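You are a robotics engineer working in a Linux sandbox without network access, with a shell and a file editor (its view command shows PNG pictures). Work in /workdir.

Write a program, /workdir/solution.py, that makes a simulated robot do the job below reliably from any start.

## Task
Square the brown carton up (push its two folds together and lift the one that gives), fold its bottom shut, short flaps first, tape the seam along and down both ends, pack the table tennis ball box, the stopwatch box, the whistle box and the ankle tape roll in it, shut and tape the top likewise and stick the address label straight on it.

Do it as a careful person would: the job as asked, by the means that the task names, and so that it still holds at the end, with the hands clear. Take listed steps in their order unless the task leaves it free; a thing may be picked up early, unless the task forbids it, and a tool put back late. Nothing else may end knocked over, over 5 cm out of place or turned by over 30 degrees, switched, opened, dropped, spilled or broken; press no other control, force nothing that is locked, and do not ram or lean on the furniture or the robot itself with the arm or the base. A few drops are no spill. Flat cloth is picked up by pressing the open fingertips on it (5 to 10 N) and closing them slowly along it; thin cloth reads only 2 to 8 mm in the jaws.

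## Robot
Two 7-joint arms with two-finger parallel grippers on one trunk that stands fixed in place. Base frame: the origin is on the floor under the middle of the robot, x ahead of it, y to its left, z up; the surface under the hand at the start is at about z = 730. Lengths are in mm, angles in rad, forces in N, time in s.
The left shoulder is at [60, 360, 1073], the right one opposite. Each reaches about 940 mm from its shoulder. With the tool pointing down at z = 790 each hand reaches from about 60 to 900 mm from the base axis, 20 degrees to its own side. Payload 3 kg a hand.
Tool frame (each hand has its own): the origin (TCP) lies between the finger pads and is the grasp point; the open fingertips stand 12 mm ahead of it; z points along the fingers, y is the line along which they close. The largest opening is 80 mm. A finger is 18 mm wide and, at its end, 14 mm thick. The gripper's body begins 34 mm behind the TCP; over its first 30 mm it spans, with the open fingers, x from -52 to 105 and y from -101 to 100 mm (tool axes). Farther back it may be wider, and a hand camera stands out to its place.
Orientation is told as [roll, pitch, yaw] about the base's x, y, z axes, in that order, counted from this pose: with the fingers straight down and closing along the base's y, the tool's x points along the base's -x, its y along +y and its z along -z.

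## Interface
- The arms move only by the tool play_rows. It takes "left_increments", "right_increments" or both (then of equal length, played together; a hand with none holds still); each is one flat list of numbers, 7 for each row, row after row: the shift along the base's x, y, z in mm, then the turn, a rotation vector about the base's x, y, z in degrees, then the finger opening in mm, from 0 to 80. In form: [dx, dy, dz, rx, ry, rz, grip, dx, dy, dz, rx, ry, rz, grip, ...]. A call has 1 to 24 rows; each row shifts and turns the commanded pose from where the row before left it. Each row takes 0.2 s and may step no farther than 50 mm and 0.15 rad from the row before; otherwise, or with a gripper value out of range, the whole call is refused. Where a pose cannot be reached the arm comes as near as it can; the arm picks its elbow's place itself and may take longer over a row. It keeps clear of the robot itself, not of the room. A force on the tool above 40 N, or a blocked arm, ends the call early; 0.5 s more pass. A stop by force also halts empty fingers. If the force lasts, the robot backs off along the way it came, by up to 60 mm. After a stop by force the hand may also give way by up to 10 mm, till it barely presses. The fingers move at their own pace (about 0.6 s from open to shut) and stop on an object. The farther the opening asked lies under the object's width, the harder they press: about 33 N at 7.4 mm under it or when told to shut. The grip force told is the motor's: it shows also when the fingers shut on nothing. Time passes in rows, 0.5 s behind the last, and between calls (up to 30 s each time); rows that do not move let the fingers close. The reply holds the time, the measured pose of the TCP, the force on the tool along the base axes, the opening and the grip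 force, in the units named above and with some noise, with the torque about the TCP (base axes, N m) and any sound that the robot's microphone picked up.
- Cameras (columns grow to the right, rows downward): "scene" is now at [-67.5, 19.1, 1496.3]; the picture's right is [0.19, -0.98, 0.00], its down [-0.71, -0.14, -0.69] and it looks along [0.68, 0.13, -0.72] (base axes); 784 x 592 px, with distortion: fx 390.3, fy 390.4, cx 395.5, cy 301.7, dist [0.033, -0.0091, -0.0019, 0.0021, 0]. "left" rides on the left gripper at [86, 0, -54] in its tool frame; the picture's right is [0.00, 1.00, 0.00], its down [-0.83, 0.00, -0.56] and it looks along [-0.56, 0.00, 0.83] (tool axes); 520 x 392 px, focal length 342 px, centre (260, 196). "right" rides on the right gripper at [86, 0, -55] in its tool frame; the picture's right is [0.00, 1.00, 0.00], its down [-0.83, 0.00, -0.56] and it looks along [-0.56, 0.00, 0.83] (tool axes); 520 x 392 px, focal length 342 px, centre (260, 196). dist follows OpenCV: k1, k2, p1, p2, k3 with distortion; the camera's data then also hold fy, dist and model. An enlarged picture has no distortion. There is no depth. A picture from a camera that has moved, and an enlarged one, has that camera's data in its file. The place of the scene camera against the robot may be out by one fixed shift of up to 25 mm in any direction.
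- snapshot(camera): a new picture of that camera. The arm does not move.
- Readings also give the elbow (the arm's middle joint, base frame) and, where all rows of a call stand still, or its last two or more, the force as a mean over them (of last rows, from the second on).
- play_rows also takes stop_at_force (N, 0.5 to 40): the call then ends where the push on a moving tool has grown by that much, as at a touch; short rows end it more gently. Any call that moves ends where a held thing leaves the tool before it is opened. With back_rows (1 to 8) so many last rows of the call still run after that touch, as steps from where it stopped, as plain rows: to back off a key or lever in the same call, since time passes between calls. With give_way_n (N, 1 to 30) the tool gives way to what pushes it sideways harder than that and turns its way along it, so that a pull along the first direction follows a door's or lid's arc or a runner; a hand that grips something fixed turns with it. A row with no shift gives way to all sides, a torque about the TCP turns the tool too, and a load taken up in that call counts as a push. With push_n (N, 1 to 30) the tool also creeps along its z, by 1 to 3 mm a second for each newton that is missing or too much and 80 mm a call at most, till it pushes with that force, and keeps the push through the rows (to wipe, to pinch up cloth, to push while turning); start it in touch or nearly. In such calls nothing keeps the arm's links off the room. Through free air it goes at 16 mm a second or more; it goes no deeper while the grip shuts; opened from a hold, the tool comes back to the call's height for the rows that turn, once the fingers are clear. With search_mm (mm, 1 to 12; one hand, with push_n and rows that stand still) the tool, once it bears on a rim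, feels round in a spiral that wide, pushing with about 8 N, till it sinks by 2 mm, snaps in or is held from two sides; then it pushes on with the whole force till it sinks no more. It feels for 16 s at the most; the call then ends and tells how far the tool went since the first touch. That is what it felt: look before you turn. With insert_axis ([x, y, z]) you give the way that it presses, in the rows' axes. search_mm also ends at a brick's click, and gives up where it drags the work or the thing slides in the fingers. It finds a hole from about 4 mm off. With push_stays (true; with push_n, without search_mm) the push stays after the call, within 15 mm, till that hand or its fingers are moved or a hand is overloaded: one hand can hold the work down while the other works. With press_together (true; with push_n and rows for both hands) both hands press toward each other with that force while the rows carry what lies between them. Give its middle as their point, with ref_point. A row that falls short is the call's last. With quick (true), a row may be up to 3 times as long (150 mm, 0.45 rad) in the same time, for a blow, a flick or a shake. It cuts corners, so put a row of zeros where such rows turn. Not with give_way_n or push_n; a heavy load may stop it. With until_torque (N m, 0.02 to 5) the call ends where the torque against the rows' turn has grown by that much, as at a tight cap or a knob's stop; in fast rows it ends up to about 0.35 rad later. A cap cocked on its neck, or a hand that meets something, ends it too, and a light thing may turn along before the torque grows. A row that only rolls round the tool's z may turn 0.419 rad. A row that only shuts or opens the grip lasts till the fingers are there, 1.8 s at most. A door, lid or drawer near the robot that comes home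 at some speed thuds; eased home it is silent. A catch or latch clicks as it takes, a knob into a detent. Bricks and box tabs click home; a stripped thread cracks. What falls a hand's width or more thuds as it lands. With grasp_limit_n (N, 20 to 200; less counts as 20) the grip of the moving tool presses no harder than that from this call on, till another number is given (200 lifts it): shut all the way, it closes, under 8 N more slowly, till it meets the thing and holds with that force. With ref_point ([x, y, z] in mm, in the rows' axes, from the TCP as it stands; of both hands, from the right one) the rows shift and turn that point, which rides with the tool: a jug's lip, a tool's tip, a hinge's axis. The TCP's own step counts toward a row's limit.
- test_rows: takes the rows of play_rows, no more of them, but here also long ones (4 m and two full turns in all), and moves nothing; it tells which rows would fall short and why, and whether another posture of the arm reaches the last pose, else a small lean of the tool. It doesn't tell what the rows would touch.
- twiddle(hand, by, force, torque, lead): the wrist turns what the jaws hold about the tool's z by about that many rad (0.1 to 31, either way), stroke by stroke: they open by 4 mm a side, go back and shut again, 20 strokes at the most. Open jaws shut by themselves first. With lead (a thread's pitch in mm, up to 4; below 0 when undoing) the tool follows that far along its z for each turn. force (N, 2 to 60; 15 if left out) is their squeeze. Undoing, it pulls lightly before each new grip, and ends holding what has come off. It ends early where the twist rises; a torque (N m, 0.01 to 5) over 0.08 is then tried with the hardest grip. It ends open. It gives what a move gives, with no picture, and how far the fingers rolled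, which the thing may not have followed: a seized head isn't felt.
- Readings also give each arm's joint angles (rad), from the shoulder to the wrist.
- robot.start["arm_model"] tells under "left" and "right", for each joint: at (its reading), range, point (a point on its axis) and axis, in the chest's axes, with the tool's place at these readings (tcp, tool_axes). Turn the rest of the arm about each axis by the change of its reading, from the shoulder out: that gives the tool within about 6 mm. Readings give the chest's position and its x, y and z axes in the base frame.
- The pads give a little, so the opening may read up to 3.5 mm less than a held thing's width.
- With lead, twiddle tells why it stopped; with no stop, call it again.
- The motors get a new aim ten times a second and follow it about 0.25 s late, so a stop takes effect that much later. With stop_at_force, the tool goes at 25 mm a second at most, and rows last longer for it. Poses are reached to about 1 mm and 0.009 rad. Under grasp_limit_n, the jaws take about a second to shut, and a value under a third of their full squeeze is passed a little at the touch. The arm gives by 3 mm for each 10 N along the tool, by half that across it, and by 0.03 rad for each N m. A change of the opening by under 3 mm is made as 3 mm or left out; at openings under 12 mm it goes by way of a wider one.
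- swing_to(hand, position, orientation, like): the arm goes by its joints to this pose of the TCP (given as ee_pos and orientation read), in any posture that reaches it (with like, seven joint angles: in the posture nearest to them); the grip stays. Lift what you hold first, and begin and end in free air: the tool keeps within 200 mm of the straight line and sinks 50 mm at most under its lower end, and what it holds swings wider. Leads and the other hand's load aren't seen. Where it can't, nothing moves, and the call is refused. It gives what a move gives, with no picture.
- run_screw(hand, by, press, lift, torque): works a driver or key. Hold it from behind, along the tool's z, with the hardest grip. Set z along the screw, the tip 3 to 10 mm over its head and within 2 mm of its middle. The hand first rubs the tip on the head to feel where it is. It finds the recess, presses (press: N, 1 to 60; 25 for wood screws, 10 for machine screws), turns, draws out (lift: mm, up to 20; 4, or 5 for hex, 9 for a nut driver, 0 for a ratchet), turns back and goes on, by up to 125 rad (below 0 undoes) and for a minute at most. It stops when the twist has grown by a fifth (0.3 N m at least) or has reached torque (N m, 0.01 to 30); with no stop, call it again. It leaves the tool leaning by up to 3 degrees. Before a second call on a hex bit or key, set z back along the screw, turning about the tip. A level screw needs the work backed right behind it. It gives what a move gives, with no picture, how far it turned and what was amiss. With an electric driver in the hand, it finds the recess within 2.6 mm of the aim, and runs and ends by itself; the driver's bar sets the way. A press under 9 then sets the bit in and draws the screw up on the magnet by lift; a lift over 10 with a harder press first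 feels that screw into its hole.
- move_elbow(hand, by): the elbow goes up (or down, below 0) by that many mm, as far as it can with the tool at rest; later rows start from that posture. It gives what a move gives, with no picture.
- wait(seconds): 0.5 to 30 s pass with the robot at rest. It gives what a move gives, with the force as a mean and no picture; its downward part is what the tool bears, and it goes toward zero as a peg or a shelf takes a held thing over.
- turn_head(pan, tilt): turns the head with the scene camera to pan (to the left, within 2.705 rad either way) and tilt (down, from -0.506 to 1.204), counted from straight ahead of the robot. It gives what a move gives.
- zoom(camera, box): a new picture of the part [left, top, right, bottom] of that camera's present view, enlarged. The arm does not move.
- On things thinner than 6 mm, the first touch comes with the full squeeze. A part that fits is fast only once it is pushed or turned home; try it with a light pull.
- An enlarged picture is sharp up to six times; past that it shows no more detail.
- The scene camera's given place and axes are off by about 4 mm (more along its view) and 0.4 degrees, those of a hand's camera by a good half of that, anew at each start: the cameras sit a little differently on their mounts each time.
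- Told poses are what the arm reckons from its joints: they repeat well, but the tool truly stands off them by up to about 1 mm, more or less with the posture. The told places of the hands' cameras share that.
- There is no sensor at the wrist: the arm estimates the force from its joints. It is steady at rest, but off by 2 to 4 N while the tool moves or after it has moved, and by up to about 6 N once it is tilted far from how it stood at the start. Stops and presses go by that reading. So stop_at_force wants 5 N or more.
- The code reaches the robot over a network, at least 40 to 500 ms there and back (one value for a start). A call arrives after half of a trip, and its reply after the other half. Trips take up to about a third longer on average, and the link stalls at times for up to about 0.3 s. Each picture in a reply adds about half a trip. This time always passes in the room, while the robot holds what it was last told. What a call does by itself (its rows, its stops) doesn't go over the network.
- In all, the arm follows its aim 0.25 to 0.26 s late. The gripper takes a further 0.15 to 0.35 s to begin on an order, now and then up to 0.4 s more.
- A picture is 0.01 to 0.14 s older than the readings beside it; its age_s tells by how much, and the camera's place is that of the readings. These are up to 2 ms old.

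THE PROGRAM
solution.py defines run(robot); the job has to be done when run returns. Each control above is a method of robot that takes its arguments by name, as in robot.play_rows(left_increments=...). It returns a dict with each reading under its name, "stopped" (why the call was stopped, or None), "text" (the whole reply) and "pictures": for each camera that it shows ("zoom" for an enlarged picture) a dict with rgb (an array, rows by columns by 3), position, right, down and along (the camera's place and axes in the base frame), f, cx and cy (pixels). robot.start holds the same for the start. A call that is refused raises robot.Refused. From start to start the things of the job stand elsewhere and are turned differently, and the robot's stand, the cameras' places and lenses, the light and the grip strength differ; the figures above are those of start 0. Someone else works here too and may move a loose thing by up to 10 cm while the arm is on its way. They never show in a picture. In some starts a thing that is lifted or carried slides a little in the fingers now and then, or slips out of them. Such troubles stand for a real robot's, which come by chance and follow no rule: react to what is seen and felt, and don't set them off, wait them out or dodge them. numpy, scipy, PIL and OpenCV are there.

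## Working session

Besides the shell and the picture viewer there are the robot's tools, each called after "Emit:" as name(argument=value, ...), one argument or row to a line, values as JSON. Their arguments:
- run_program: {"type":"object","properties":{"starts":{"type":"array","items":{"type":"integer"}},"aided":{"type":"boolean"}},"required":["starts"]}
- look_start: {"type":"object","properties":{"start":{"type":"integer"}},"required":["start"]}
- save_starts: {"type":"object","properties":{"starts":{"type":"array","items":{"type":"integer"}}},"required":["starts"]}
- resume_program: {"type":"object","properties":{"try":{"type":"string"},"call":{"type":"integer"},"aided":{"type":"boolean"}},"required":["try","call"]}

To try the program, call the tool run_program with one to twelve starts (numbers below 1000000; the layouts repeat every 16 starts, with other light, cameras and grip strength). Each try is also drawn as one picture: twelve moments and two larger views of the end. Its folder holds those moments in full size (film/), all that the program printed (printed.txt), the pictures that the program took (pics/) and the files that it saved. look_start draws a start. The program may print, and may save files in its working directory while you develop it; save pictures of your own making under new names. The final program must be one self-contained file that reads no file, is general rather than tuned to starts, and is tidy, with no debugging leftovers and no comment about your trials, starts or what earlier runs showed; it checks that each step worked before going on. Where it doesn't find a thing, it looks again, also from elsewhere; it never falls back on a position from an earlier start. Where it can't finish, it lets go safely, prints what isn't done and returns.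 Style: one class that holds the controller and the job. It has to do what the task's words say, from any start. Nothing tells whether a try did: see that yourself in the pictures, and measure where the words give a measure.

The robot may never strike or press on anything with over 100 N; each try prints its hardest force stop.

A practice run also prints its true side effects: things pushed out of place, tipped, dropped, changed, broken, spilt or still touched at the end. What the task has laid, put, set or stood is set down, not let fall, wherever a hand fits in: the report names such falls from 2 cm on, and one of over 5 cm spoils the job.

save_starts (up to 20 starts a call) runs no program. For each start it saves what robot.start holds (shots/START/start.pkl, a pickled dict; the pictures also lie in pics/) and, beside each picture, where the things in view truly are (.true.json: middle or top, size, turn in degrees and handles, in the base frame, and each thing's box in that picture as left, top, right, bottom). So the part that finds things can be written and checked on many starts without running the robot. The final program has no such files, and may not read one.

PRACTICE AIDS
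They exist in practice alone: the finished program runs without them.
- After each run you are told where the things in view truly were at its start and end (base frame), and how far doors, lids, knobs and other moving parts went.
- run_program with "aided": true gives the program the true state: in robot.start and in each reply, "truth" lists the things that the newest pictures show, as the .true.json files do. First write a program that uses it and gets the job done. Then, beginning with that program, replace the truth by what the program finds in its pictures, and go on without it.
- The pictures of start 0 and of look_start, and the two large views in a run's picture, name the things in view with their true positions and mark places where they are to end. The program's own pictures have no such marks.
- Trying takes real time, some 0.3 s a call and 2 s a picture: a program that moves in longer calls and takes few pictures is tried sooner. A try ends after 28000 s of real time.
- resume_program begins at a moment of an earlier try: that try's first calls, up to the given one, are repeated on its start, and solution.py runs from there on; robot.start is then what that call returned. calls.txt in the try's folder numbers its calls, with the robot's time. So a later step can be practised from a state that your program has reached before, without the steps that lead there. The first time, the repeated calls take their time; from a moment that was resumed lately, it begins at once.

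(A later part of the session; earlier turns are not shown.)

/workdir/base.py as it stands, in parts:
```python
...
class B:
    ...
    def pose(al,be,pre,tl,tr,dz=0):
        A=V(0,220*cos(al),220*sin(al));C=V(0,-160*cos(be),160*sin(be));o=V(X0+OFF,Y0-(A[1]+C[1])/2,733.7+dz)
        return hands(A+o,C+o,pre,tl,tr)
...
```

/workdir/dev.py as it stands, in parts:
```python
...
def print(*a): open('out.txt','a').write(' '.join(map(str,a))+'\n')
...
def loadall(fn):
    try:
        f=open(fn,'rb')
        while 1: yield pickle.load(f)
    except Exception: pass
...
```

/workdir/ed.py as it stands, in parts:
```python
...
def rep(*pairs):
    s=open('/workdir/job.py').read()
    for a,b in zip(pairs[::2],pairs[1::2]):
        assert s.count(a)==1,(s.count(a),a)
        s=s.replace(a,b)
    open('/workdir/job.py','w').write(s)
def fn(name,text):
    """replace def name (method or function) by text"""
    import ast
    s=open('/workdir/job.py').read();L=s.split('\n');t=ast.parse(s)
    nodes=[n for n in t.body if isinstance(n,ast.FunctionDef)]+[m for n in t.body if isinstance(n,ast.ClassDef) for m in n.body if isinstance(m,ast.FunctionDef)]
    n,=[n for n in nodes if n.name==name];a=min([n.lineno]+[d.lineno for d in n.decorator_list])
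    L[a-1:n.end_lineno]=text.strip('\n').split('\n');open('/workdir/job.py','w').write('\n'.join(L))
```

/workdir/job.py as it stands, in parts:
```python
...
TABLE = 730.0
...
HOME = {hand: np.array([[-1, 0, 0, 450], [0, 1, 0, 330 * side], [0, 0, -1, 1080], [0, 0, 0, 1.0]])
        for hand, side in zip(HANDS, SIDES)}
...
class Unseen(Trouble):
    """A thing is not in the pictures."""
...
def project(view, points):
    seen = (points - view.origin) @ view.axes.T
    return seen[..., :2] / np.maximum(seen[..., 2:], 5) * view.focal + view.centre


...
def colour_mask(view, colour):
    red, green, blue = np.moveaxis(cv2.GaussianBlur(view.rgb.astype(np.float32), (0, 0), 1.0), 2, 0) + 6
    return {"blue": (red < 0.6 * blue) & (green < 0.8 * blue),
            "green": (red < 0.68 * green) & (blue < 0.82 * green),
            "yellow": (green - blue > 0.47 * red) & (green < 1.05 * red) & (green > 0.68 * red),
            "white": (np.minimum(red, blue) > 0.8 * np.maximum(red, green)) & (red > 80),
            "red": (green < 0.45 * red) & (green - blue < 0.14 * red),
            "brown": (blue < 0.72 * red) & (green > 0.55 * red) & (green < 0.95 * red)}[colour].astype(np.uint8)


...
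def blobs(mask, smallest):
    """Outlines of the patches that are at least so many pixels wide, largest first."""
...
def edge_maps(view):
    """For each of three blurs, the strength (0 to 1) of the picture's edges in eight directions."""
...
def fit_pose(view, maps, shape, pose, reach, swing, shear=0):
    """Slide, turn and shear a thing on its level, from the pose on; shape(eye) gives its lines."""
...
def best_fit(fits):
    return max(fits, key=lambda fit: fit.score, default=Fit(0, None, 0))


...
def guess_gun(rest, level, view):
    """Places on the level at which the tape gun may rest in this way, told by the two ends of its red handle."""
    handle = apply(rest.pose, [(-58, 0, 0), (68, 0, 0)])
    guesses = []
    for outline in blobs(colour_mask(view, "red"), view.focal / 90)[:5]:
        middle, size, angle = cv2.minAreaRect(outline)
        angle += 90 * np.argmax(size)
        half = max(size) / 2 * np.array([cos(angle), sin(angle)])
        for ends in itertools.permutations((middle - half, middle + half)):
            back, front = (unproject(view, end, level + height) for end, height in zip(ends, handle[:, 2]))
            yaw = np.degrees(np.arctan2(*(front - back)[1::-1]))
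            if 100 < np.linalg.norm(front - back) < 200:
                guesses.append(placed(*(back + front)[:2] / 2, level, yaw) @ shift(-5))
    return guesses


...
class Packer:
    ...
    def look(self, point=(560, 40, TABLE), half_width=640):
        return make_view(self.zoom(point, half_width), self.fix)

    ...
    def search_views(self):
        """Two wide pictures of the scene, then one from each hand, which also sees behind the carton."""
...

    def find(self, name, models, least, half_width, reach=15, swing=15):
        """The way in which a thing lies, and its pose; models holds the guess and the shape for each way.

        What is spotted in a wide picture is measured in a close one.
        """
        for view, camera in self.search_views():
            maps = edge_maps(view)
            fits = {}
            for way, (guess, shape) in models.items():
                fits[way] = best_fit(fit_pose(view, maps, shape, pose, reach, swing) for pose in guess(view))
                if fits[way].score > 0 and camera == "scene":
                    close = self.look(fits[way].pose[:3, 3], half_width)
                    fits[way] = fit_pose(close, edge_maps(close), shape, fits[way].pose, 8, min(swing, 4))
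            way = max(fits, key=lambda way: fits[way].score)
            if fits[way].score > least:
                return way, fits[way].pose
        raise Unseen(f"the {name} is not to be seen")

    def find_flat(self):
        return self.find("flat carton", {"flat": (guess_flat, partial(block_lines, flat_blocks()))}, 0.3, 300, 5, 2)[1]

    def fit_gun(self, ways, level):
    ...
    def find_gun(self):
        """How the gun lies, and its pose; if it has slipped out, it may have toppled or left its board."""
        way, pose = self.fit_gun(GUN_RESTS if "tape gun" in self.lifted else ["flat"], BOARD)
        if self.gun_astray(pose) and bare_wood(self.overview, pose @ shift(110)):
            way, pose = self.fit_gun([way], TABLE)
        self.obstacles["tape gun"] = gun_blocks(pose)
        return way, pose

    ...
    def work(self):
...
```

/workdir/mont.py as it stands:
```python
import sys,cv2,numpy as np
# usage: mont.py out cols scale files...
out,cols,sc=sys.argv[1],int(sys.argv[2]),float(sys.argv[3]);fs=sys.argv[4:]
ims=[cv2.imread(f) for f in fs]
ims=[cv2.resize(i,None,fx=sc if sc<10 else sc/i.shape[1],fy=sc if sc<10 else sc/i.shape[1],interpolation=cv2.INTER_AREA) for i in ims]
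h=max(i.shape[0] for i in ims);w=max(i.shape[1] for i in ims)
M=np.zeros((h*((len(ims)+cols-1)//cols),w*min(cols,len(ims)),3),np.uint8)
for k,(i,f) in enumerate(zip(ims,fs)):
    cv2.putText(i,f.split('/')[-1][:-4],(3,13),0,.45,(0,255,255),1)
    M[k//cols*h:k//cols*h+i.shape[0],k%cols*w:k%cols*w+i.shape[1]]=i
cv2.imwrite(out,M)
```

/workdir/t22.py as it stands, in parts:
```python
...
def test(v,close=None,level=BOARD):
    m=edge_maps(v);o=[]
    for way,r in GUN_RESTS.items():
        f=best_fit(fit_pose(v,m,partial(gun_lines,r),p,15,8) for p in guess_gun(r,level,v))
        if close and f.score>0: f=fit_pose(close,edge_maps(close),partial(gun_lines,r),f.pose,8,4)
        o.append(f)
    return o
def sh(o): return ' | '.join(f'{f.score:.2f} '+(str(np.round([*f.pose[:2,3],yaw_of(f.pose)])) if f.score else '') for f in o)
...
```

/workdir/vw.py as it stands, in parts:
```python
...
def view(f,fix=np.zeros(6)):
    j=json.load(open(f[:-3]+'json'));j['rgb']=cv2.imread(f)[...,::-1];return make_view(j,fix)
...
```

```bash
cd /workdir && cat dev.py mk.sh x2.py t22.py s.sh ed.py vw.py; ls runs/076_start115/pics | tail -20
```

```text
# ---------------- development only ----------------
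import pickle, traceback, time, sys, os, glob
np.set_printoptions(suppress=True, linewidth=200)
def print(*a): open('out.txt','a').write(' '.join(map(str,a))+'\n')
_fit_pose=fit_pose;LAST={}
def fit_pose(*a,**k):
    LAST['prev']=LAST.get('fit');LAST['fit']=_fit_pose(*a,**k);return LAST['fit']
_taped=taped_part
def taped_part(*a):
    r=_taped(*a);print('  taped',round(r,2));return r
_off=seen_off
def seen_off(*a):
    r=_off(*a);print('  P still',r<12,round(r,1));return r
class Stop(Exception): pass
class Spy:
    def __init__(s,r):
        s.r=r;s.start=r.start;s.Refused=r.Refused;s.T={};s.at={};s.home={};s.now={};s.n=0;s.t=r.start.get('t');s.note(r.start)
    def note(s,x):
        if x.get('truth'):
            s.now={t['name']:t for t in x['truth']};s.T.update(s.now)
            for n,t in s.now.items():
                if 'carton' in n or 'plug' in n or 'lead' in n: continue
                c=np.array(t['centre']);o=s.at.setdefault(n,c);h=s.home.setdefault(n,c)
                if np.abs(c-o).max()>2.5 and not('red tape' in n and max(c[2],o[2])>775) and np.abs(o-h).max()<110 and abs(c[2]-h[2])<25 and np.abs(c-h).max()<130: print(f'  ~ c{s.n}',n,'moved',f0(c-o),'t',t.get('tilt'));s.at[n]=c
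        s.t=x.get('t',s.t)
    def __getattr__(s,name):
        def call(**k):
            s.n+=1;x=getattr(s.r,name)(**k);s.note(x)
            extra=[l for l in x['text'].split('\n') if not l.startswith(('t:','left_','right_','chest','head','left joints','right joints','truth','stops so far','hardest press'))]
            if extra and name not in('zoom','snapshot','move_elbow'): print(f'  ! c{s.n}',' | '.join(extra).replace('the force on the tool ','').replace('the commanded pose','cp')[:170])
            return x
        return call
def f1(v): return '('+','.join(f'{x:.1f}' for x in v)+')'
def f0(v): return '('+','.join(f'{x:.0f}' for x in v)+')'
def err(P,T,sym=360):
    D=np.linalg.inv(T)@P;return f1([D[0,3],D[1,3],(yaw_of(D)+sym/2)%sym-sym/2])
def true_carton(T):
    t=T.get('brown carton')
    if not t: return None
    yaw=(t['yaw']+45)%180-45;P=placed(*t['centre'],yaw);o=T.get('brown carton back wall');sh=0
    if o:
        d=local(P,o['centre']);sh=np.degrees(np.arctan(d[0]/d[1]));return P@shift(d[0]/2,d[1]/2,47),sh
    return P@shift(0,-81.75,47),None
class Dev(Packer):
    def move(s,left=None,right=None,**k):
        f=sys._getframe(1)
        while f.f_code.co_name in('move_both','roll','set_grip','carry'): f=f.f_back
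        try: return Packer.move(s,left,right,**k)
        finally:
            for h,p in zip(HANDS,(left,right)):
                if p is None: continue
                T=s.tool(h);x=''
                if h=='right' and h in s.taken_from: x='Tq'+str(s.state['right_torque'])
                print(f'    {h[0].upper()} {f.f_code.co_name}:{f.f_lineno} c{s.robot.n}',f0(T[:3,3]),'e',f1((T-s.aim[h])[:3,3]),'F',f0(s.state[h+'_force']),'w',s.width(h),'ey',round(s.state[h+'_elbow'][1]),'q',f1(s.state[h+'_joint angles']),x)
            pickle.dump((s.robot.n,{k:getattr(s,k) for k in('aim','grip','carton','flaps','taken_from')}),open('aims.pkl','ab'))
            if f.f_code.co_name in WATCH: s.peek()
    def peek(s,half=300):
        if s.scene is None: return
        s.look(s.carton[:3,3] if s.carton is not None else (560,0,780),half)
        if 'pack' in (s.cur or ''): a=s.robot.now;s.wrist_view('left');s.robot.now={**a,**s.robot.now}
        s.truth()
        g=s.robot.now.get('red tape gun')
        if g and 'right' in s.taken_from: G=s.tool('right')@np.linalg.inv(gun_grasp(np.eye(4)));print('  G gun in hand',f0(local(G,g['handles'][0])),f0(local(G,g['centre'])-(93,17,0)),'ff',s.state['right_finger_force'])
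    def truth(s):
        T=s.robot.now;o=[];c=true_carton(T)
        for n,t in sorted(T.items()):
            if 'now' in t and ('flap' in n and 2.5<abs(t['now']) and abs(t['now']-90)>.9 or 'left wall' in n and abs(t['now']-90)>1.5): o.append(''.join(w[0] for w in n.split()[2:])+f"={t['now']:.0f}")
            elif c and n in [g.name for g in GOODS]+['address label'] and np.abs(local(c[0],t['centre'])[:2]).max()<125: o.append(f"{n[:4]}{f0([*local(c[0],t['centre'])[:2],t['foot_top_z'][0]])}y{(t['yaw']-yaw_of(c[0]))%180-90:.0f}t{t['tilt']}")
        print('  T',c and f0([*c[0][:3,3],yaw_of(c[0])]),'t',T.get('brown carton',{}).get('tilt'),*o)
    def find(s,name,*a,**k):
        P=W=None
        try:
            F=Packer.find(s,name,*a,**k);P=F[1];W=F[0] if isinstance(F[0],str) else '';return F
        finally:
            T=s.robot.T;e=''
            try:
                if name=='flat carton': e=err(P,placed(*T['brown carton left wall']['centre'][:2],730,T['brown carton inside']['yaw'])@shift(110))
                elif name=='tape gun': t=T['red tape gun'];e=err(P@shift(50),placed(*t['handles'][0],t['yaw'])@shift(50))
                else: t=T[name];e=err(P,placed(*t['centre'],t['yaw']+90*('label' in name)),180)+f" z{t['foot_top_z'][0]} t{t['tilt']}"
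            except Exception: pass
            print('  P',name,W,None if P is None else f0([*P[:2,3],yaw_of(P)]),f"s{LAST['fit'].score:.2f}",'err',e)
    def packed_at(s,g):
        r=Packer.packed_at(s,g);print('  P packed',r);s.truth();return r
    def press_label(s):
        try: Packer.press_label(s)
        finally: print('  P label',round(LAST['fit'].score,2),err(LAST['fit'].pose,s.carton));s.truth()
    def find_carton(s,*a,**k):
        g=(s.carton,list(s.flaps));s.keep=[]
        try: return Packer.find_carton(s,*a,**k)
        finally:
            c=true_carton(s.robot.now);f=LAST['fit']
            print(f'  P carton c{s.robot.n} s{f.score:.2f}',f0([*f.pose[:2,3],yaw_of(f.pose)]),'err',c and err(f.pose,c[0],180),f'shear {f.shear:.1f}/{c and c[1] and round(c[1],1)}',s.flaps,'WIDE'*(len(s.keep)>1));s.truth()
            pickle.dump(dict(guess=g,args=(a,k),views=[tuple(v._replace(rgb=cv2.imencode('.png',v.rgb)[1])) for v in s.keep],truth=s.robot.now,n=s.robot.n),open('carton.pkl','ab'));s.keep=[]
    def look(s,*a,**k):
        v=Packer.look(s,*a,**k);s.keep=getattr(s,'keep',[])[-3:]+[v];return v
    def roomiest(s,places,pairs_at,*a):
        P=Packer.roomiest(s,places,pairs_at,*a);pts=s.obstacle_points()
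        print('  PLAN',f0([*P[:2,3],yaw_of(P)]),'front',s.front,'room',[f0([hand_clearance(pts,*w) for w in pair]) for pair in pairs_at(P)]);return P
    def key(s): return np.r_[s.state['left_ee_pos'],s.state['right_ee_pos'],s.state['t']]
    def attempt(s,name,step):
        if 'hands away' in name: return Packer.attempt(s,name,step)
        if s.skip and name!=s.skip or ONLY and not any(k in name for k in ONLY): return True
        s.skip=None
        if UNTIL and UNTIL in name: raise Stop
        if s.robot.n and s.cur!=name:
            s.state=s.robot.wait(seconds=.5)
            pickle.dump((s.key(),name,s.robot.n,{k:(tuple(v) if k=='overview' and v else v) for k,v in vars(s).items() if k not in('robot','state','keep','skip','cur')}),open('stage.pkl','ab'))
        s.cur=name
        print(f'== {name} c{s.robot.n} t{s.robot.t} real{time.time()-T0:.0f}')
        def wrapped():
            try: step()
            except Exception:
                print('  X',' < '.join(f'{f.name}:{f.lineno}' for f in traceback.extract_tb(sys.exc_info()[2])[1:-2][::-1]));s.peek(420);raise
        ok=Packer.attempt(s,name,wrapped)
        s.fails+=not ok
        if s.fails>FAILS: raise Stop
        return ok
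def loadall(fn):
    try:
        f=open(fn,'rb')
        while 1: yield pickle.load(f)
    except Exception: pass
def run(robot):
    global T0;T0=time.time()
    d=Dev(Spy(robot));d.skip=d.cur=None;d.fails=0
    if AT:
        _,d.cur,_,st=[x for x in loadall(f'/workdir/runs/{AT[0]}/stage.pkl') if x[2]<=AT[1]][-1];vars(d).update(st);d.robot.n=AT[1];d.fails=0
        d.aim={h:d.tool(h) for h in HANDS}
        for n,v in loadall(f'/workdir/runs/{AT[0]}/aims.pkl'):
            if AT[1]-2<=n<=AT[1]: vars(d).update(v)
        d.overview=d.overview and View(*d.overview)
    elif robot.start['t']>1:
        best=(3,)
        for fn in sorted(glob.glob('/workdir/runs/*/stage.pkl')):
            f=open(fn,'rb')
            try:
                while 1:
                    x=pickle.load(f);e=np.abs(x[0]-d.key()).max()
                    if e<best[0]: best=(e,x)
            except Exception: pass
        _,d.skip,d.robot.n,st=best[1];vars(d).update(st);d.cur=d.skip;d.fails=0
        d.overview=d.overview and View(*d.overview)
    try: main(d)
    except Stop: print('STOP')
    except Exception: print(traceback.format_exc()[-700:])
    print(f'END t{d.robot.t} real{time.time()-T0:.0f}')
def main(d): d.work()
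AT=None;WATCH=();ONLY=();UNTIL=None;FAILS=9
#!/bin/bash
# usage: mk.sh "python config lines"   (no args => clean build)
if [ $# -eq 0 ]; then cp job.py solution.py; else cat job.py dev.py > solution.py; echo "$1" >> solution.py; fi
python3 -c "import ast;ast.parse(open('solution.py').read())"
def main(s):
    s.lifted.add('tape gun');s.aim=dict(HOME);s.taken_from={}
    s.persist('gun',s.right_gun)
AT=('074_start115',346);WATCH=('fetch_gun','lay_down');FAILS=0
from vw import *
import time,re
def test(v,close=None,level=BOARD):
    m=edge_maps(v);o=[]
    for way,r in GUN_RESTS.items():
        f=best_fit(fit_pose(v,m,partial(gun_lines,r),p,15,8) for p in guess_gun(r,level,v))
        if close and f.score>0: f=fit_pose(close,edge_maps(close),partial(gun_lines,r),f.pose,8,4)
        o.append(f)
    return o
def sh(o): return ' | '.join(f'{f.score:.2f} '+(str(np.round([*f.pose[:2,3],yaw_of(f.pose)])) if f.score else '') for f in o)
if __name__=='__main__':
    st=list(loadall('runs/074_start115/stage.pkl'))[-1][3]
    V=lambda n:view(f'runs/075_start115/pics/{n}_zoom.png',st['fix'])
    print(sh(test(V(396),level=TABLE)));print(sh(test(V(396),V(397),TABLE)))
    print(sh(test(view('runs/072_start106/pics/397_zoom.png'))))
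    seen={}
    for d in sorted(glob.glob('runs/0[5-7]*_*')):
        r=[x for x in loadall(d+'/stage.pkl') if x[3].get('overview')] if glob.glob(d+'/stage.pkl') else []
        if r: seen[int(d.split('start')[1])]=r[0][3]
    for s,st in seen.items():
        o=test(View(*st['overview']));print(s,*[round(f.score,2) for f in o],o[0].score and round(apart(o[0].pose@shift(z=29),st['first_place']['tape gun']),1),end=' | ')
#!/bin/bash
# summary of a run number: s.sh 043 [grep-regex] [width] [from-regex]
for d in runs/$1_*; do echo "## $d"; sed -n "/${4:-.}/,\$p" $d/out.txt | grep -E "${2:-^(  !|  ~|  X|Could|Not|The c|Trace|END|  taped 0|  P label|  P still F|.*WIDE)}" | grep -v -E "heard: (rip,? ?)+$|wrist leant on something, up to (1[0-4]|[0-9]) N|heard: snap$|address label moved|gun moved \(-?[0-6],-?[0-6],[01]\)" | sed -E 's/ ey -?[0-9]+ q \([^)]*\)//; s/^ +//' | sed -E "s#; cp (now lies|is now).*##; s#changed by as much as was asked#touch#" | awk '{k=$0; gsub(/[0-9.]+/,"",k); if(++n[k]<=3) print}' | cut -c1-${3:-150}; done
import sys
def rep(*pairs):
    s=open('/workdir/job.py').read()
    for a,b in zip(pairs[::2],pairs[1::2]):
        assert s.count(a)==1,(s.count(a),a)
        s=s.replace(a,b)
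    open('/workdir/job.py','w').write(s)
def fn(name,text):
    """replace def name (method or function) by text"""
    import ast
    s=open('/workdir/job.py').read();L=s.split('\n');t=ast.parse(s)
    nodes=[n for n in t.body if isinstance(n,ast.FunctionDef)]+[m for n in t.body if isinstance(n,ast.ClassDef) for m in n.body if isinstance(m,ast.FunctionDef)]
    n,=[n for n in nodes if n.name==name];a=min([n.lineno]+[d.lineno for d in n.decorator_list])
    L[a-1:n.end_lineno]=text.strip('\n').split('\n');open('/workdir/job.py','w').write('\n'.join(L))
import sys;sys.path.insert(0,'/workdir')
from job import *
import json,glob,pickle
np.set_printoptions(suppress=True,precision=2,linewidth=220)
def view(f,fix=np.zeros(6)):
    j=json.load(open(f[:-3]+'json'));j['rgb']=cv2.imread(f)[...,::-1];return make_view(j,fix)
def loadall(fn):
    try:
        f=open(fn,'rb')
        while 1: yield pickle.load(f)
    except EOFError: pass
414_zoom.json
414_zoom.png
418_zoom.json
418_zoom.png
420_zoom.json
420_zoom.png
422_zoom.json
422_zoom.png
424_zoom.json
424_zoom.png
428_zoom.json
428_zoom.png
429_zoom.json
429_zoom.png
431_left.json
431_left.png
434_right.json
434_right.png
436_zoom.json
436_zoom.png
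```

```bash
cd /workdir && python3 -c "
from ed import *
rep('{\"tape gun\": self.find_gun(), **','{\"tape gun\": self.find_gun()[1], **')
"
cat > t23.py <<'E'
from t22 import *
st=list(loadall('runs/074_start115/stage.pkl'))[-1][3]
for n in ('428_zoom','429_zoom','436_zoom'):
    v=view(f'runs/076_start115/pics/{n}.png',st['fix'])
    p=project(v,np.array([576,-247,760.])).astype(int);print(n,v.focal,v.rgb.shape,p)
    m=colour_mask(v,'red')
    c=v.rgb[p[1]-100:p[1]+80,p[0]-90:p[0]+90];mm=m[p[1]-100:p[1]+80,p[0]-90:p[0]+90]
    cv2.imwrite(f'v/g{n}.png',cv2.resize(np.hstack([c[...,::-1],np.dstack([mm*255]*3)]),None,fx=3,fy=3,interpolation=cv2.INTER_NEAREST))
    print(v.rgb[p[1]-20:p[1]+20:5,p[0]])
    print(sh(test(v,level=TABLE)))
E
python3 t23.py; python3 mont.py v/m.png 1 1080 v/g428_zoom.png v/g436_zoom.png
```

```text
428_zoom 610.9 (591, 784, 3) [573 276]
[[164 111  50]
 [151  97  39]
 [129  81  32]
 [ 91  54  20]
 [157  71  56]
 [199 104  98]
 [182  87  84]
 [164  67  62]]
0.00  | 0.00  | 0.00 
429_zoom 479.4 (591, 784, 3) [534 280]
[[189 142  96]
 [162 108  49]
 [146  91  39]
 [101  60  21]
 [159  74  61]
 [169  69  63]
 [158  62  54]
 [143  49  44]]
0.00  | 0.00  | 0.00 
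436_zoom 876.6 (591, 784, 3) [590 343]
[[150  95  36]
 [137  86  31]
 [113  69  24]
 [ 87  52  20]
 [148  64  46]
 [199 105  99]
 [192  97  92]
 [174  81  73]]
0.34 [ 478. -239.  -10.] | 0.61 [ 483. -245.   -2.] | 0.33 [ 499. -242.   -4.]
```

View /workdir/v/m.png

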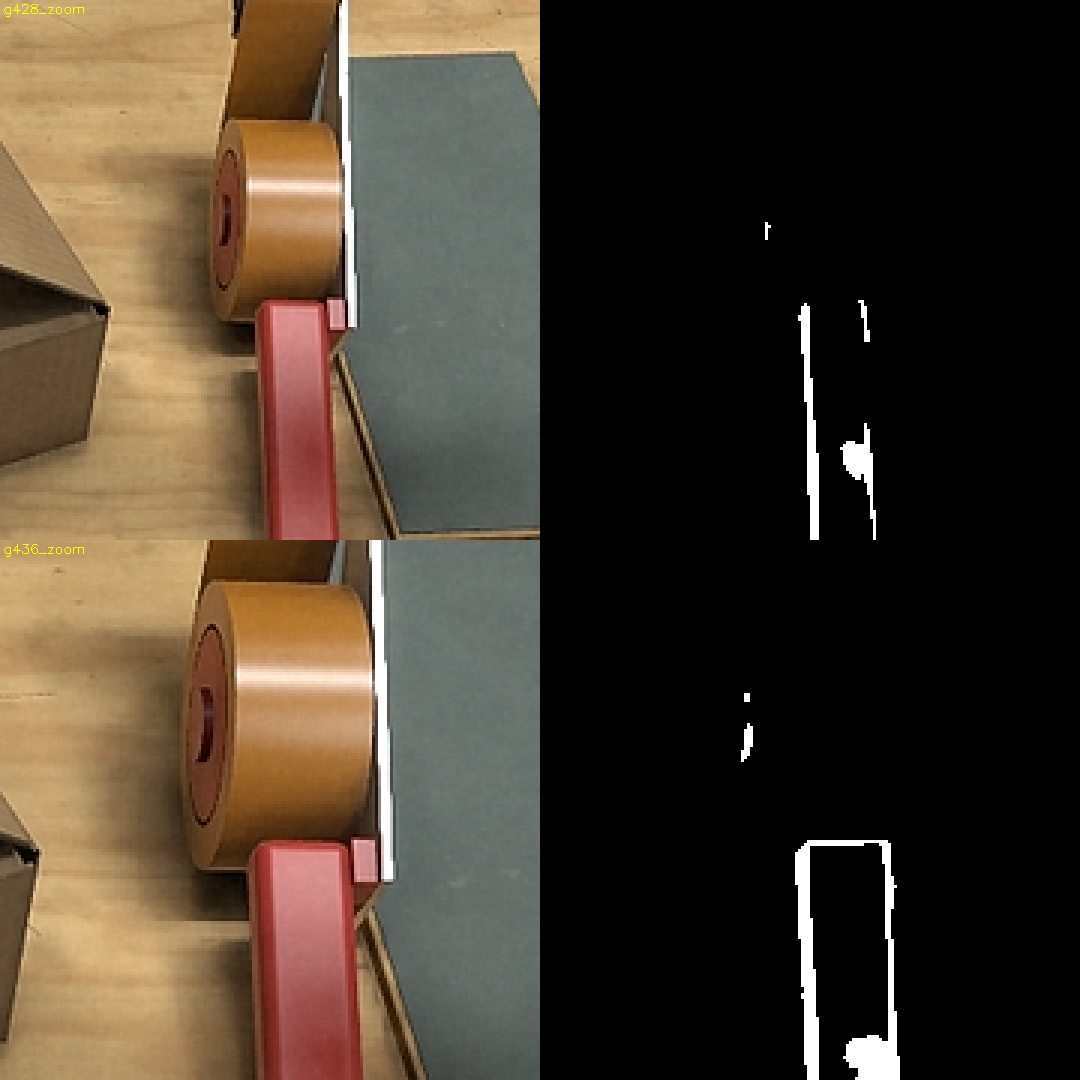

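```bash
cd /workdir && python3 - <<'E'
from ed import *
rep('''"red": (green < 0.45 * red) & (green - blue < 0.14 * red),''','''"red": (green < 0.45 * red) & (green - blue < 0.14 * red),
            "pink": (green < 0.75 * red) & (green - blue < 0.3 * (red - green)),''',
'''    for outline in blobs(colour_mask(view, "red"), view.focal / 90)[:5]:
''','''    outlines = [blobs(colour_mask(view, colour), view.focal / 90)[:5] for colour in ("red", "pink")]
    for outline in itertools.chain(*outlines):
''',
'''told by the two ends of its red handle."""''','''told by the two ends of its shiny red handle."""''')
E
python3 t23.py | grep -v '^ \?\['; time python3 t22.py
```

```text
428_zoom 610.9 (591, 784, 3) [573 276]
0.33 [ 476. -224.  -22.] | 0.59 [ 483. -245.   -3.] | 0.40 [ 503. -224.  -11.]
429_zoom 479.4 (591, 784, 3) [534 280]
0.38 [ 480. -243.   -9.] | 0.55 [ 483. -245.   -3.] | 0.40 [ 536. -224.  -16.]
436_zoom 876.6 (591, 784, 3) [590 343]
0.34 [ 478. -239.  -10.] | 0.61 [ 483. -245.   -2.] | 0.33 [ 499. -242.   -4.]
0.37 [830. 174. 117.] | 0.55 [838. 154. -89.] | 0.41 [847. 144. 119.]
0.24 [834. 169. 118.] | 0.52 [839. 154. -90.] | 0.27 [847. 149. 120.]
0.42 [809. 172. 115.] | 0.54 [812. 160. -87.] | 0.39 [850. 143. -60.]
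38 0.75 0.42 0.36 1.0 | 40 0.75 0.42 0.36 0.4 | 41 0.75 0.41 0.34 0.5 | 42 0.74 0.42 0.38 0.2 | 43 0.76 0.39 0.36 0.4 | 44 0.75 0.42 0.46 0.2 | 45 0.74 0.39 0.35 0.4 | 46 0.75 0.4 0.35 0.6 | 47 0.71 0.36 0.35 0.7 | 48 0.75 0.4 0.36 0.4 | 49 0.75 0.38 0.36 0.4 | 50 0.76 0.42 0.36 0.5 | 51 0.74 0.41 0.35 0.2 | 52 0.73 0.33 0.32 0.6 | 53 0.74 0.41 0.36 0.4 | 55 0.74 0.39 0.34 0.5 | 60 0.75 0.43 0.45 0.5 | 54 0.75 0.41 0.37 0.3 | 56 0.75 0.4 0.38 0.4 | 57 0.75 0.39 0.35 0.6 | 58 0.75 0.41 0.38 0.5 | 59 0.76 0.37 0.35 0.4 | 63 0.72 0.35 0.34 0.4 | 71 0.74 0.36 0.34 0.4 | 101 0.75 0.4 0.35 0.2 | 106 0.73 0.43 0.37 0.3 | 110 0.75 0.31 0.36 0.4 | 111 0.72 0.36 0.36 0.4 | 112 0.74 0.4 0.37 0.4 | 113 0.76 0.41 0.35 0.6 | 114 0.75 0.41 0.35 0.7 | 115 0.76 0.42 0.37 0.4 | 
real	0m12.564s
user	0m11.270s
sys	0m1.378s
```

```bash
cd /workdir && cat > x2.py <<'E'
def main(s):
    s.lifted.add('tape gun');s.aim=dict(HOME);s.taken_from={}
    s.skip='tape the top';s.work()
AT=('074_start115',346);WATCH=('fetch_gun','lay_down');FAILS=1
E
./mk.sh "$(cat x2.py)"
```

```text
(no output)
```

Emit:
resume_program(
  try="074_start115",
  call=346,
  aided=true,
)

```text
start 115: the program ran to its end; ended at 730 s after 38 calls; force stops 0; side effects: none; picture: runs/077_start115/film.png
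truly, at the start (base frame, mm): brown carton middle [573.0, 62.0, 732.0], turned -75.0 degrees; table tennis ball box middle [614.0, 326.0, 761.0], turned -86.0 degrees; brown carton inside top [530.0, 51.0, 813.0], turned -75.0 degrees; stopwatch box middle [537.0, 276.0, 755.0], turned -86.0 degrees; whistle box middle [535.0, 386.0, 754.0], turned -86.0 degrees; ankle tape roll middle [463.0, 352.0, 759.0], turned -86.0 degrees; address label middle [736.0, 272.0, 805.0], turned -108.0 degrees; brown carton back top flap middle [702.0, -69.0, 741.0], turned to 0.0 degrees (shut 90.0, open 0.0); brown carton back wall middle [614.0, -92.0, 741.0], turned to 178.0 degrees (shut 90.0, open 0.0); brown carton front top flap middle [661.0, 86.0, 732.0], turned to 0.0 degrees (shut 90.0, open 0.0); brown carton left top flap middle [650.0, 114.0, 738.0], turned to 0.0 degrees (shut 90.0, open 0.0); brown carton left wall middle [565.0, 91.0, 738.0], turned to 2.0 degrees (shut 90.0, open 0.0); brown carton back bottom flap middle [525.0, -116.0, 741.0], turned to 0.0 degrees (shut 90.0, open 0.0); brown carton front bottom flap middle [485.0, 39.0, 732.0], turned to 0.0 degrees (shut 90.0, open 0.0); brown carton left bottom flap middle [481.0, 69.0, 738.0], turned to 0.0 degrees (shut 90.0, open 0.0); gear board middle [539.0, 322.0, 735.0], turned -86.0 degrees
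truly, at the end (base frame, mm): brown carton middle [552.0, 50.0, 782.0], turned 21.0 degrees; stopwatch box middle [665.0, -10.0, 752.0], turned -69.0 degrees; ankle tape roll middle [585.0, -35.0, 780.0], turned -46.0 degrees; address label middle [736.0, 272.0, 805.0], turned -108.0 degrees; gear board middle [539.0, 322.0, 735.0], turned -86.0 degrees; brown carton back top flap middle [599.0, -74.0, 859.0], turned to 50.4 degrees (shut 90.0, open 0.0); brown carton left top flap middle [515.0, -52.0, 831.0], turned to 87.4 degrees (shut 90.0, open 0.0); tape gun board middle [622.0, -364.0, 735.0], turned -87.0 degrees; brown carton front top flap middle [564.0, 21.0, 859.0], turned to 50.7 degrees (shut 90.0, open 0.0); brown carton left wall middle [477.0, -67.0, 782.0], turned to 90.2 degrees (shut 90.0, open 0.0); brown carton back wall middle [610.0, -103.0, 782.0], turned to 89.8 degrees (shut 90.0, open 0.0)
truly, parts that move: brown carton back top flap turns from 90 (shut) to 0 (open) degrees: 0 at the start, 0 to 50.4 on the way, 50.4 at the end; brown carton back wall turns from 90 (shut) to 0 (open) degrees: 178 at the start, 89.8 to 178 on the way, 89.8 at the end; brown carton front top flap turns from 90 (shut) to 0 (open) degrees: 0 at the start, 0 to 50.7 on the way, 50.7 at the end; brown carton left top flap turns from 90 (shut) to 0 (open) degrees: 0 at the start, 0 to 87.4 on the way, 87.4 at the end; brown carton left wall turns from 90 (shut) to 0 (open) degrees: 2 at the start, 2 to 90.2 on the way, 90.2 at the end; brown carton back bottom flap turns from 90 (shut) to 0 (open) degrees: 0 at the start, 0 to 90 on the way, 90 at the end; brown carton front bottom flap turns from 90 (shut) to 0 (open) degrees: 0 at the start, 0 to 0 on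 the way, 0 at the end; brown carton left bottom flap turns from 90 (shut) to 0 (open) degrees: 0 at the start, 0 to 0 on the way, 0 at the end
```

```bash
cd /workdir && cut -c1-170 runs/077_start115/out.txt | head -50; cut -c1-170 runs/076_start115/out.txt | head -30
```

```text
== tape the top c346 t677.4 real0
  P tape gun on its back (826,153,-89) s0.35 err 
  P tape gun on its back (839,154,-89) s0.54 err 
    R fetch_gun:1085 c353 (450,-530,1080) e (-0.2,-0.5,0.1) F (1,1,-0) w 20.0 ey -361 q (-0.3,-0.4,-0.1,2.4,-0.1,1.1,-0.4) 
  T (581,-26,829,21) t 90 ankl(0,-9,761)y23t0 ftf=51 stop(84,-15,737)y0t0 whis(-5,-27,733)y0t0
    L fetch_gun:1087 c355 (450,330,1080) e (-0.1,0.0,0.1) F (-1,-1,-1) w 79.9 ey 342 q (-0.1,-0.5,0.1,2.5,0.1,1.1,0.0) 
  T (581,-26,829,21) t 90 ankl(0,-9,761)y23t0 ftf=51 stop(84,-15,737)y0t0 whis(-5,-27,733)y0t0
    L fetch_gun:1089 c358 (838,47,810) e (-0.0,-0.0,-0.6) F (-0,0,-1) w 79.9 ey 289 q (0.1,1.1,0.3,1.2,0.0,0.4,-1.3) 
  T (581,-26,829,21) t 90 ankl(1,-9,761)y23t0 btf=50 ftf=51 ltf=87 rtf=87 stop(84,-15,737)y0t0 whis(-5,-27,733)y0t0
    L fetch_gun:1090 c360 (838,46,814) e (0.2,-0.5,3.0) F (-2,0,6) w 56.7 ey 290 q (0.1,1.1,0.3,1.2,0.0,0.4,-1.3) 
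  T (581,-26,829,21) t 90 ankl(1,-9,761)y23t0 btf=50 ftf=51 ltf=87 rtf=87 stop(84,-15,737)y0t0 whis(-5,-27,733)y0t0
  ! c362 stopped in row 7 (left hand): the held thing left the tool; cp is now the measured one
    L fetch_gun:1093 c362 (838,46,912) e (0.0,0.0,0.0) F (-0,-0,-1) w 45.4 ey 293 q (0.1,0.9,0.3,1.2,0.1,0.5,-1.3) 
  T (581,-26,829,21) t 90 ankl(1,-9,761)y23t0 btf=50 ftf=51 ltf=87 rtf=87 stop(84,-15,737)y0t0 whis(-5,-27,733)y0t0
  X move:558 < move:1536 < fetch_gun:1093 < right_gun:1065 < take_gun:1100 < tape_seam:1154
  T (581,-26,829,21) t 90 ankl(1,-9,761)y23t0 btf=50 ftf=51 ltf=87 rtf=87 stop(84,-15,737)y0t0 whis(-5,-27,733)y0t0
Could not tape the top: stopped in row 7 (left hand): the held thing left the tool; the commanded pose is now the measured one
    R let_go:670 c365 (450,-530,1080) e (0.3,0.0,0.1) F (-0,0,-0) w 20.0 ey -361 q (-0.3,-0.4,-0.1,2.4,-0.1,1.1,-0.4) 
    L let_go:670 c367 (838,46,912) e (0.0,0.0,0.1) F (-1,-0,0) w 20.0 ey 293 q (0.1,0.9,0.3,1.2,0.1,0.5,-1.3) 
    L home:619 c368 (838,47,1050) e (-0.1,0.2,-0.1) F (-2,-1,-1) w 20.0 ey 297 q (0.1,0.8,0.3,1.2,0.1,0.7,-1.2) 
== tape the top c369 t713.2 real33
  P tape gun None None s0.27 err 
  X fit_gun:746 < find_gun:751 < right_gun:1062 < take_gun:1100 < tape_seam:1154
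  T (581,-26,829,21) t 90 ankl(1,-9,761)y23t0 btf=50 ftf=51 ltf=87 stop(84,-15,737)y0t0
Could not tape the top: the tape gun is not to be seen
STOP
END t729.9 real50
== gun c347 t678.6 real1
  P tape gun on its back (826,153,-89) s0.35 err 
  P tape gun on its back (839,154,-89) s0.54 err 
    R fetch_gun:1083 c354 (450,-530,1080) e (-0.2,0.2,-0.2) F (-1,0,-0) w 20.0 ey -361 q (-0.3,-0.4,-0.1,2.4,-0.1,1.1,-0.4) 
  T (581,-26,829,21) t 90 ankl(0,-9,761)y23t0 ftf=51 stop(84,-15,737)y0t0 whis(-5,-27,733)y0t0
    L fetch_gun:1085 c356 (450,330,1080) e (-0.1,0.0,-0.4) F (-0,-1,-0) w 79.9 ey 342 q (-0.1,-0.5,0.1,2.5,0.1,1.1,0.0) 
  T (581,-26,829,21) t 90 ankl(0,-9,761)y23t0 ftf=51 stop(84,-15,737)y0t0 whis(-5,-27,733)y0t0
    L fetch_gun:1087 c359 (838,46,811) e (0.1,-0.1,-0.1) F (0,-0,-1) w 79.9 ey 289 q (0.1,1.1,0.3,1.2,0.0,0.4,-1.3) 
  T (581,-26,829,21) t 90 ankl(1,-9,761)y23t0 btf=50 ftf=51 ltf=87 rtf=87 stop(84,-15,737)y0t0 whis(-5,-27,733)y0t0
    L fetch_gun:1088 c361 (838,47,814) e (0.4,0.1,3.2) F (-1,-1,5) w 55.9 ey 290 q (0.1,1.1,0.3,1.2,0.0,0.4,-1.3) 
  T (581,-26,829,21) t 90 ankl(1,-9,761)y23t0 btf=50 ftf=51 ltf=87 rtf=87 stop(84,-15,737)y0t0 whis(-5,-27,733)y0t0
    L fetch_gun:1091 c363 (838,46,1047) e (-0.2,-0.2,-2.7) F (-1,0,-4) w 55.9 ey 297 q (0.1,0.8,0.3,1.2,0.1,0.7,-1.2) 
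  T (581,-26,829,21) t 90 ankl(1,-9,761)y23t0 btf=50 ftf=51 ltf=87 rtf=87 stop(84,-15,737)y0t0 whis(-5,-27,733)y0t0
    L lay_down:639 c366 (589,-241,841) e (0.3,0.7,-0.0) F (0,-0,-6) w 55.9 ey 92 q (1.1,1.0,-0.4,1.3,-0.1,0.6,1.1) 
  T (581,-26,829,21) t 90 ankl(1,-9,761)y23t0 btf=50 ftf=51 ltf=87 rtf=87 stop(84,-15,737)y0t0 whis(-5,-27,733)y0t0
    L lay_down:640 c368 (589,-242,814) e (0.2,-0.4,3.0) F (1,1,1) w 55.6 ey 88 q (1.1,1.1,-0.3,1.2,-0.1,0.6,1.1) 
  T (581,-26,829,21) t 90 ankl(1,-9,761)y23t0 btf=50 ftf=51 ltf=87 rtf=87 stop(84,-15,737)y0t0 whis(-5,-27,733)y0t0
    L lay_down:641 c370 (589,-242,814) e (0.1,-0.2,3.0) F (0,1,-1) w 79.7 ey 88 q (1.1,1.1,-0.3,1.2,-0.1,0.6,1.1) 
  T (581,-26,829,21) t 90 ankl(1,-9,761)y23t0 btf=50 ftf=51 ltf=87 rtf=87 stop(84,-15,737)y0t0 whis(-5,-27,733)y0t0
    L lay_down:643 c372 (559,-241,874) e (0.2,0.7,0.0) F (-0,1,-1) w 79.7 ey 96 q (1.2,0.9,-0.4,1.4,-0.1,0.6,1.1) 
  T (581,-26,829,21) t 90 ankl(1,-9,761)y23t0 btf=50 ftf=51 ltf=87 rtf=87 stop(84,-15,737)y0t0 whis(-5,-27,733)y0t0
    L home:617 c374 (559,-242,1050) e (0.0,-0.1,-0.2) F (-0,-1,-0) w 79.7 ey 131 q (1.2,0.7,-0.4,1.3,-0.2,0.9,1.0) 
  P tape gun None None s0.54 err 
  X fit_gun:744 < find_gun:749 < right_gun:1060
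  T (581,-26,829,21) t 90 ankl(1,-9,761)y23t0 btf=50 ftf=51 ltf=87 stop(84,-15,737)y0t0
Could not gun: the tape gun is not to be seen
STOP
END t741.0 real73
```

```bash
cd /workdir && ls runs/077_start115/pics/*.png | tail -14 | tr '\n' ' '; python3 mont.py v/m.png 3 520 $(ls runs/077_start115/pics/*.png | tail -9)
```

```text
runs/077_start115/pics/411_zoom.png runs/077_start115/pics/413_zoom.png runs/077_start115/pics/414_zoom.png runs/077_start115/pics/421_zoom.png runs/077_start115/pics/422_zoom.png runs/077_start115/pics/423_zoom.png runs/077_start115/pics/424_zoom.png runs/077_start115/pics/425_zoom.png runs/077_start115/pics/426_zoom.png runs/077_start115/pics/427_zoom.png runs/077_start115/pics/428_zoom.png runs/077_start115/pics/430_left.png runs/077_start115/pics/433_right.png runs/077_start115/pics/435_zoom.png 
```

View /workdir/v/m.png

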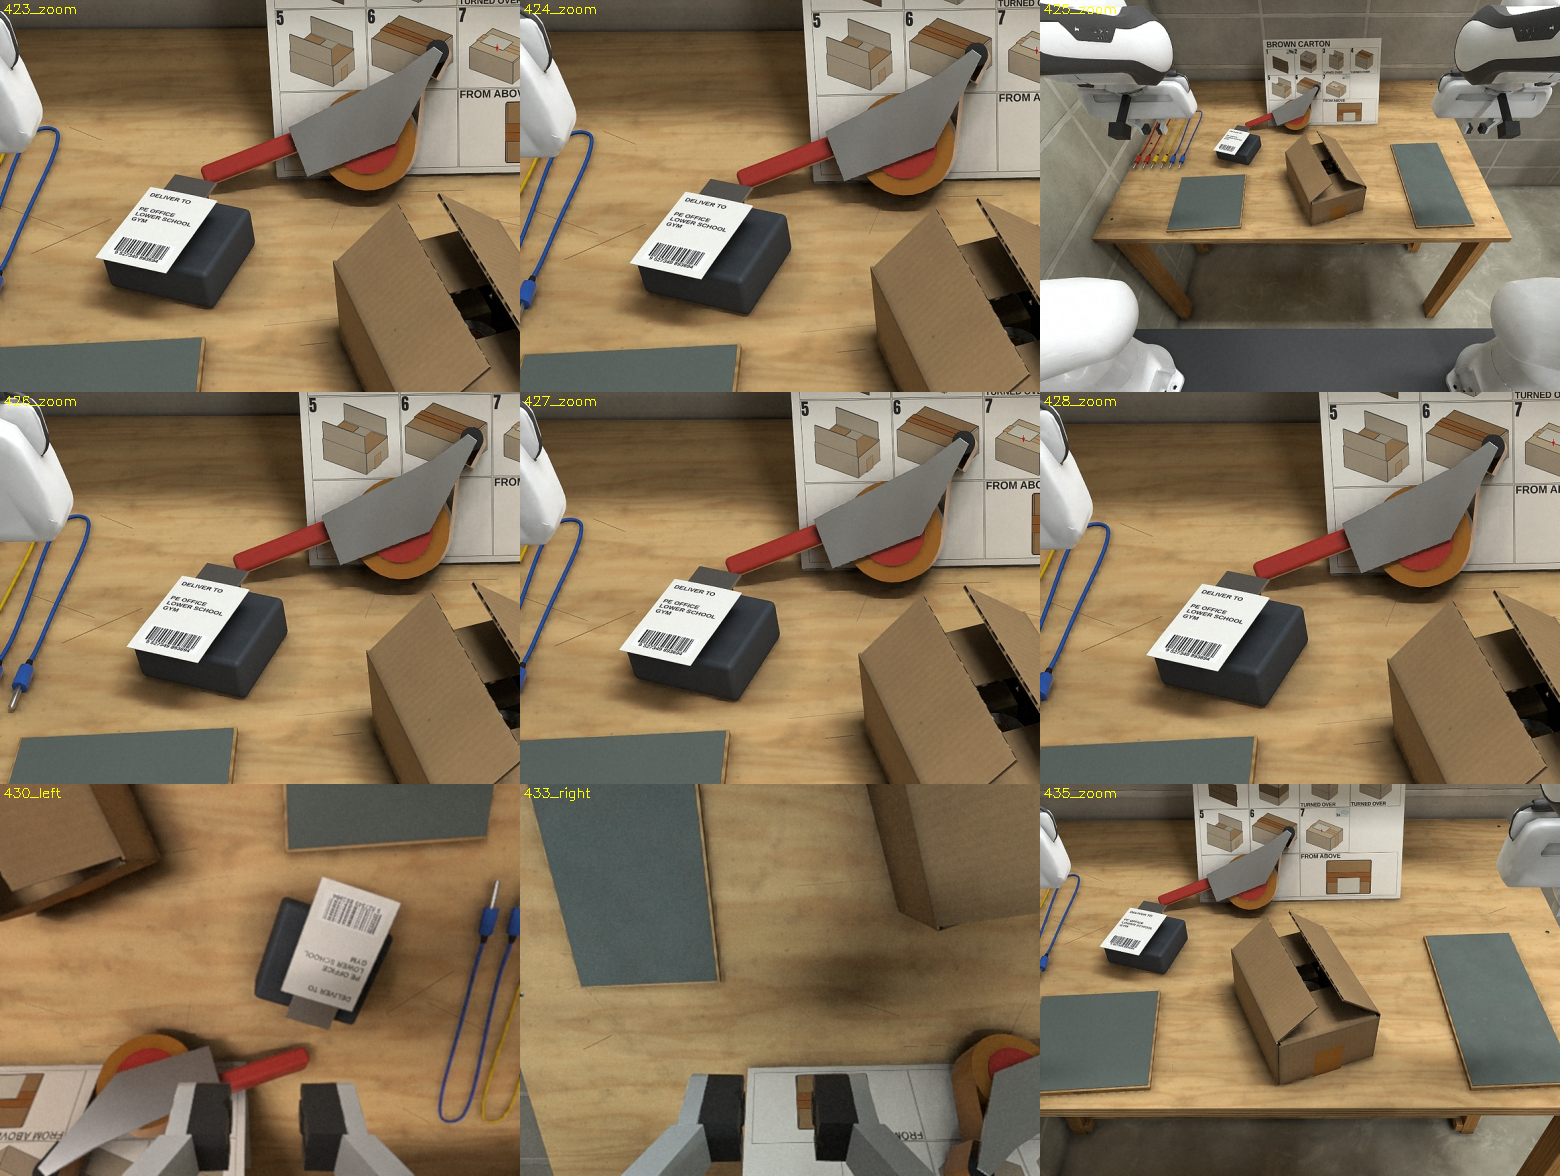

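```bash
cd /workdir && tail -22 runs/076_start115/calls.txt | cut -c1-110; python3 - <<'E'
from ed import *
fn('find','''
    def find(self, name, models, least, half_width, reach=15, swing=15):
        """The way in which a thing lies, and its pose; models holds the guess and the shape for each way.

        What is spotted in a wide picture is measured in a close one.
        """
        for view, camera in self.search_views():
            maps = edge_maps(view)
            fits = {way: best_fit(fit_pose(view, maps, shape, pose, reach, swing) for pose in guess(view))
                    for way, (guess, shape) in models.items()}
            spotted = best_fit(fits.values())
            if spotted.score > 0 and camera == "scene":
                close = self.look(spotted.pose[:3, 3], half_width)
                maps = edge_maps(close)
                fits = {way: fit_pose(close, maps, models[way][1], fit.pose, 8, min(swing, 4))
                        for way, fit in fits.items() if fit.score > 0}
            way = max(fits, key=lambda way: fits[way].score)
            if fits[way].score > least:
                return way, fits[way].pose
        raise Unseen(f"the {name} is not to be seen")
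''')
E
```

```text
364 706.1 s zoom
365 710.0 s swing_to
366 712.8 s play_rows
367 713.0 s zoom
368 715.1 s play_rows
369 715.2 s zoom
370 717.8 s play_rows
371 717.9 s zoom
372 719.6 s play_rows
373 719.8 s zoom
374 721.7 s play_rows
375 724.7 s swing_to
376 726.8 s swing_to
377 727.0 s zoom
378 727.3 s zoom
379 730.6 s swing_to
380 730.7 s snapshot
381 733.8 s swing_to
382 737.0 s swing_to
383 737.1 s snapshot
384 741.0 s swing_to
385 741.2 s zoom
```

```bash
cd /workdir && ./mk.sh "$(cat x2.py)"
```

```text
(no output)
```

Emit:
resume_program(
  try="076_start115",
  call=376,
  aided=true,
)

```text
start 115: the program ran to its end; ended at 955 s after 120 calls; force stops 0; side effects: none; picture: runs/078_start115/film.png
truly, at the start (base frame, mm): brown carton middle [573.0, 62.0, 732.0], turned -75.0 degrees; table tennis ball box middle [614.0, 326.0, 761.0], turned -86.0 degrees; brown carton inside top [530.0, 51.0, 813.0], turned -75.0 degrees; stopwatch box middle [537.0, 276.0, 755.0], turned -86.0 degrees; whistle box middle [535.0, 386.0, 754.0], turned -86.0 degrees; ankle tape roll middle [463.0, 352.0, 759.0], turned -86.0 degrees; address label middle [736.0, 272.0, 805.0], turned -108.0 degrees; brown carton back top flap middle [702.0, -69.0, 741.0], turned to 0.0 degrees (shut 90.0, open 0.0); brown carton back wall middle [614.0, -92.0, 741.0], turned to 178.0 degrees (shut 90.0, open 0.0); brown carton front top flap middle [661.0, 86.0, 732.0], turned to 0.0 degrees (shut 90.0, open 0.0); brown carton left top flap middle [650.0, 114.0, 738.0], turned to 0.0 degrees (shut 90.0, open 0.0); brown carton left wall middle [565.0, 91.0, 738.0], turned to 2.0 degrees (shut 90.0, open 0.0); brown carton back bottom flap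 middle [525.0, -116.0, 741.0], turned to 0.0 degrees (shut 90.0, open 0.0); brown carton front bottom flap middle [485.0, 39.0, 732.0], turned to 0.0 degrees (shut 90.0, open 0.0); brown carton left bottom flap middle [481.0, 69.0, 738.0], turned to 0.0 degrees (shut 90.0, open 0.0); gear board middle [539.0, 322.0, 735.0], turned -86.0 degrees
truly, at the end (base frame, mm): brown carton middle [553.0, 51.0, 782.0], turned 22.0 degrees; address label middle [565.0, 8.0, 835.0], turned -69.0 degrees; gear board middle [539.0, 322.0, 735.0], turned -86.0 degrees; red tape gun middle [615.0, -360.0, 769.0], turned 3.0 degrees; brown carton left top flap middle [517.0, -52.0, 829.0], turned to 90.0 degrees (shut 90.0, open 0.0); tape gun board middle [622.0, -364.0, 735.0], turned -87.0 degrees; brown carton back top flap middle [598.0, -64.0, 833.0], turned to 90.2 degrees (shut 90.0, open 0.0); brown carton left wall middle [479.0, -67.0, 782.0], turned to 90.2 degrees (shut 90.0, open 0.0); brown carton back wall middle [613.0, -101.0, 782.0], turned to 89.8 degrees (shut 90.0, open 0.0); brown carton front top flap middle [568.0, 13.0, 833.0], turned to 90.2 degrees (shut 90.0, open 0.0); brown carton left bottom flap middle [517.0, -52.0, 735.0], turned to 89.7 degrees (shut 90.0, open 0.0)
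truly, parts that move: brown carton back top flap turns from 90 (shut) to 0 (open) degrees: 0 at the start, 0 to 90.3 on the way, 90.2 at the end; brown carton back wall turns from 90 (shut) to 0 (open) degrees: 178 at the start, 89.8 to 178 on the way, 89.8 at the end; brown carton front top flap turns from 90 (shut) to 0 (open) degrees: 0 at the start, 0 to 90.3 on the way, 90.2 at the end; brown carton left top flap turns from 90 (shut) to 0 (open) degrees: 0 at the start, 0 to 90 on the way, 90 at the end; brown carton left wall turns from 90 (shut) to 0 (open) degrees: 2 at the start, 2 to 90.2 on the way, 90.2 at the end; brown carton back bottom flap turns from 90 (shut) to 0 (open) degrees: 0 at the start, 0 to 90 on the way, 90 at the end; brown carton front bottom flap turns from 90 (shut) to 0 (open) degrees: 0 at the start, 0 to 0 on the way, 0 at the end; brown carton left bottom flap turns from 90 (shut) to 0 (open) degrees: 0 at the start, 0 to 89.7 on the way, 89.7 at the end
```

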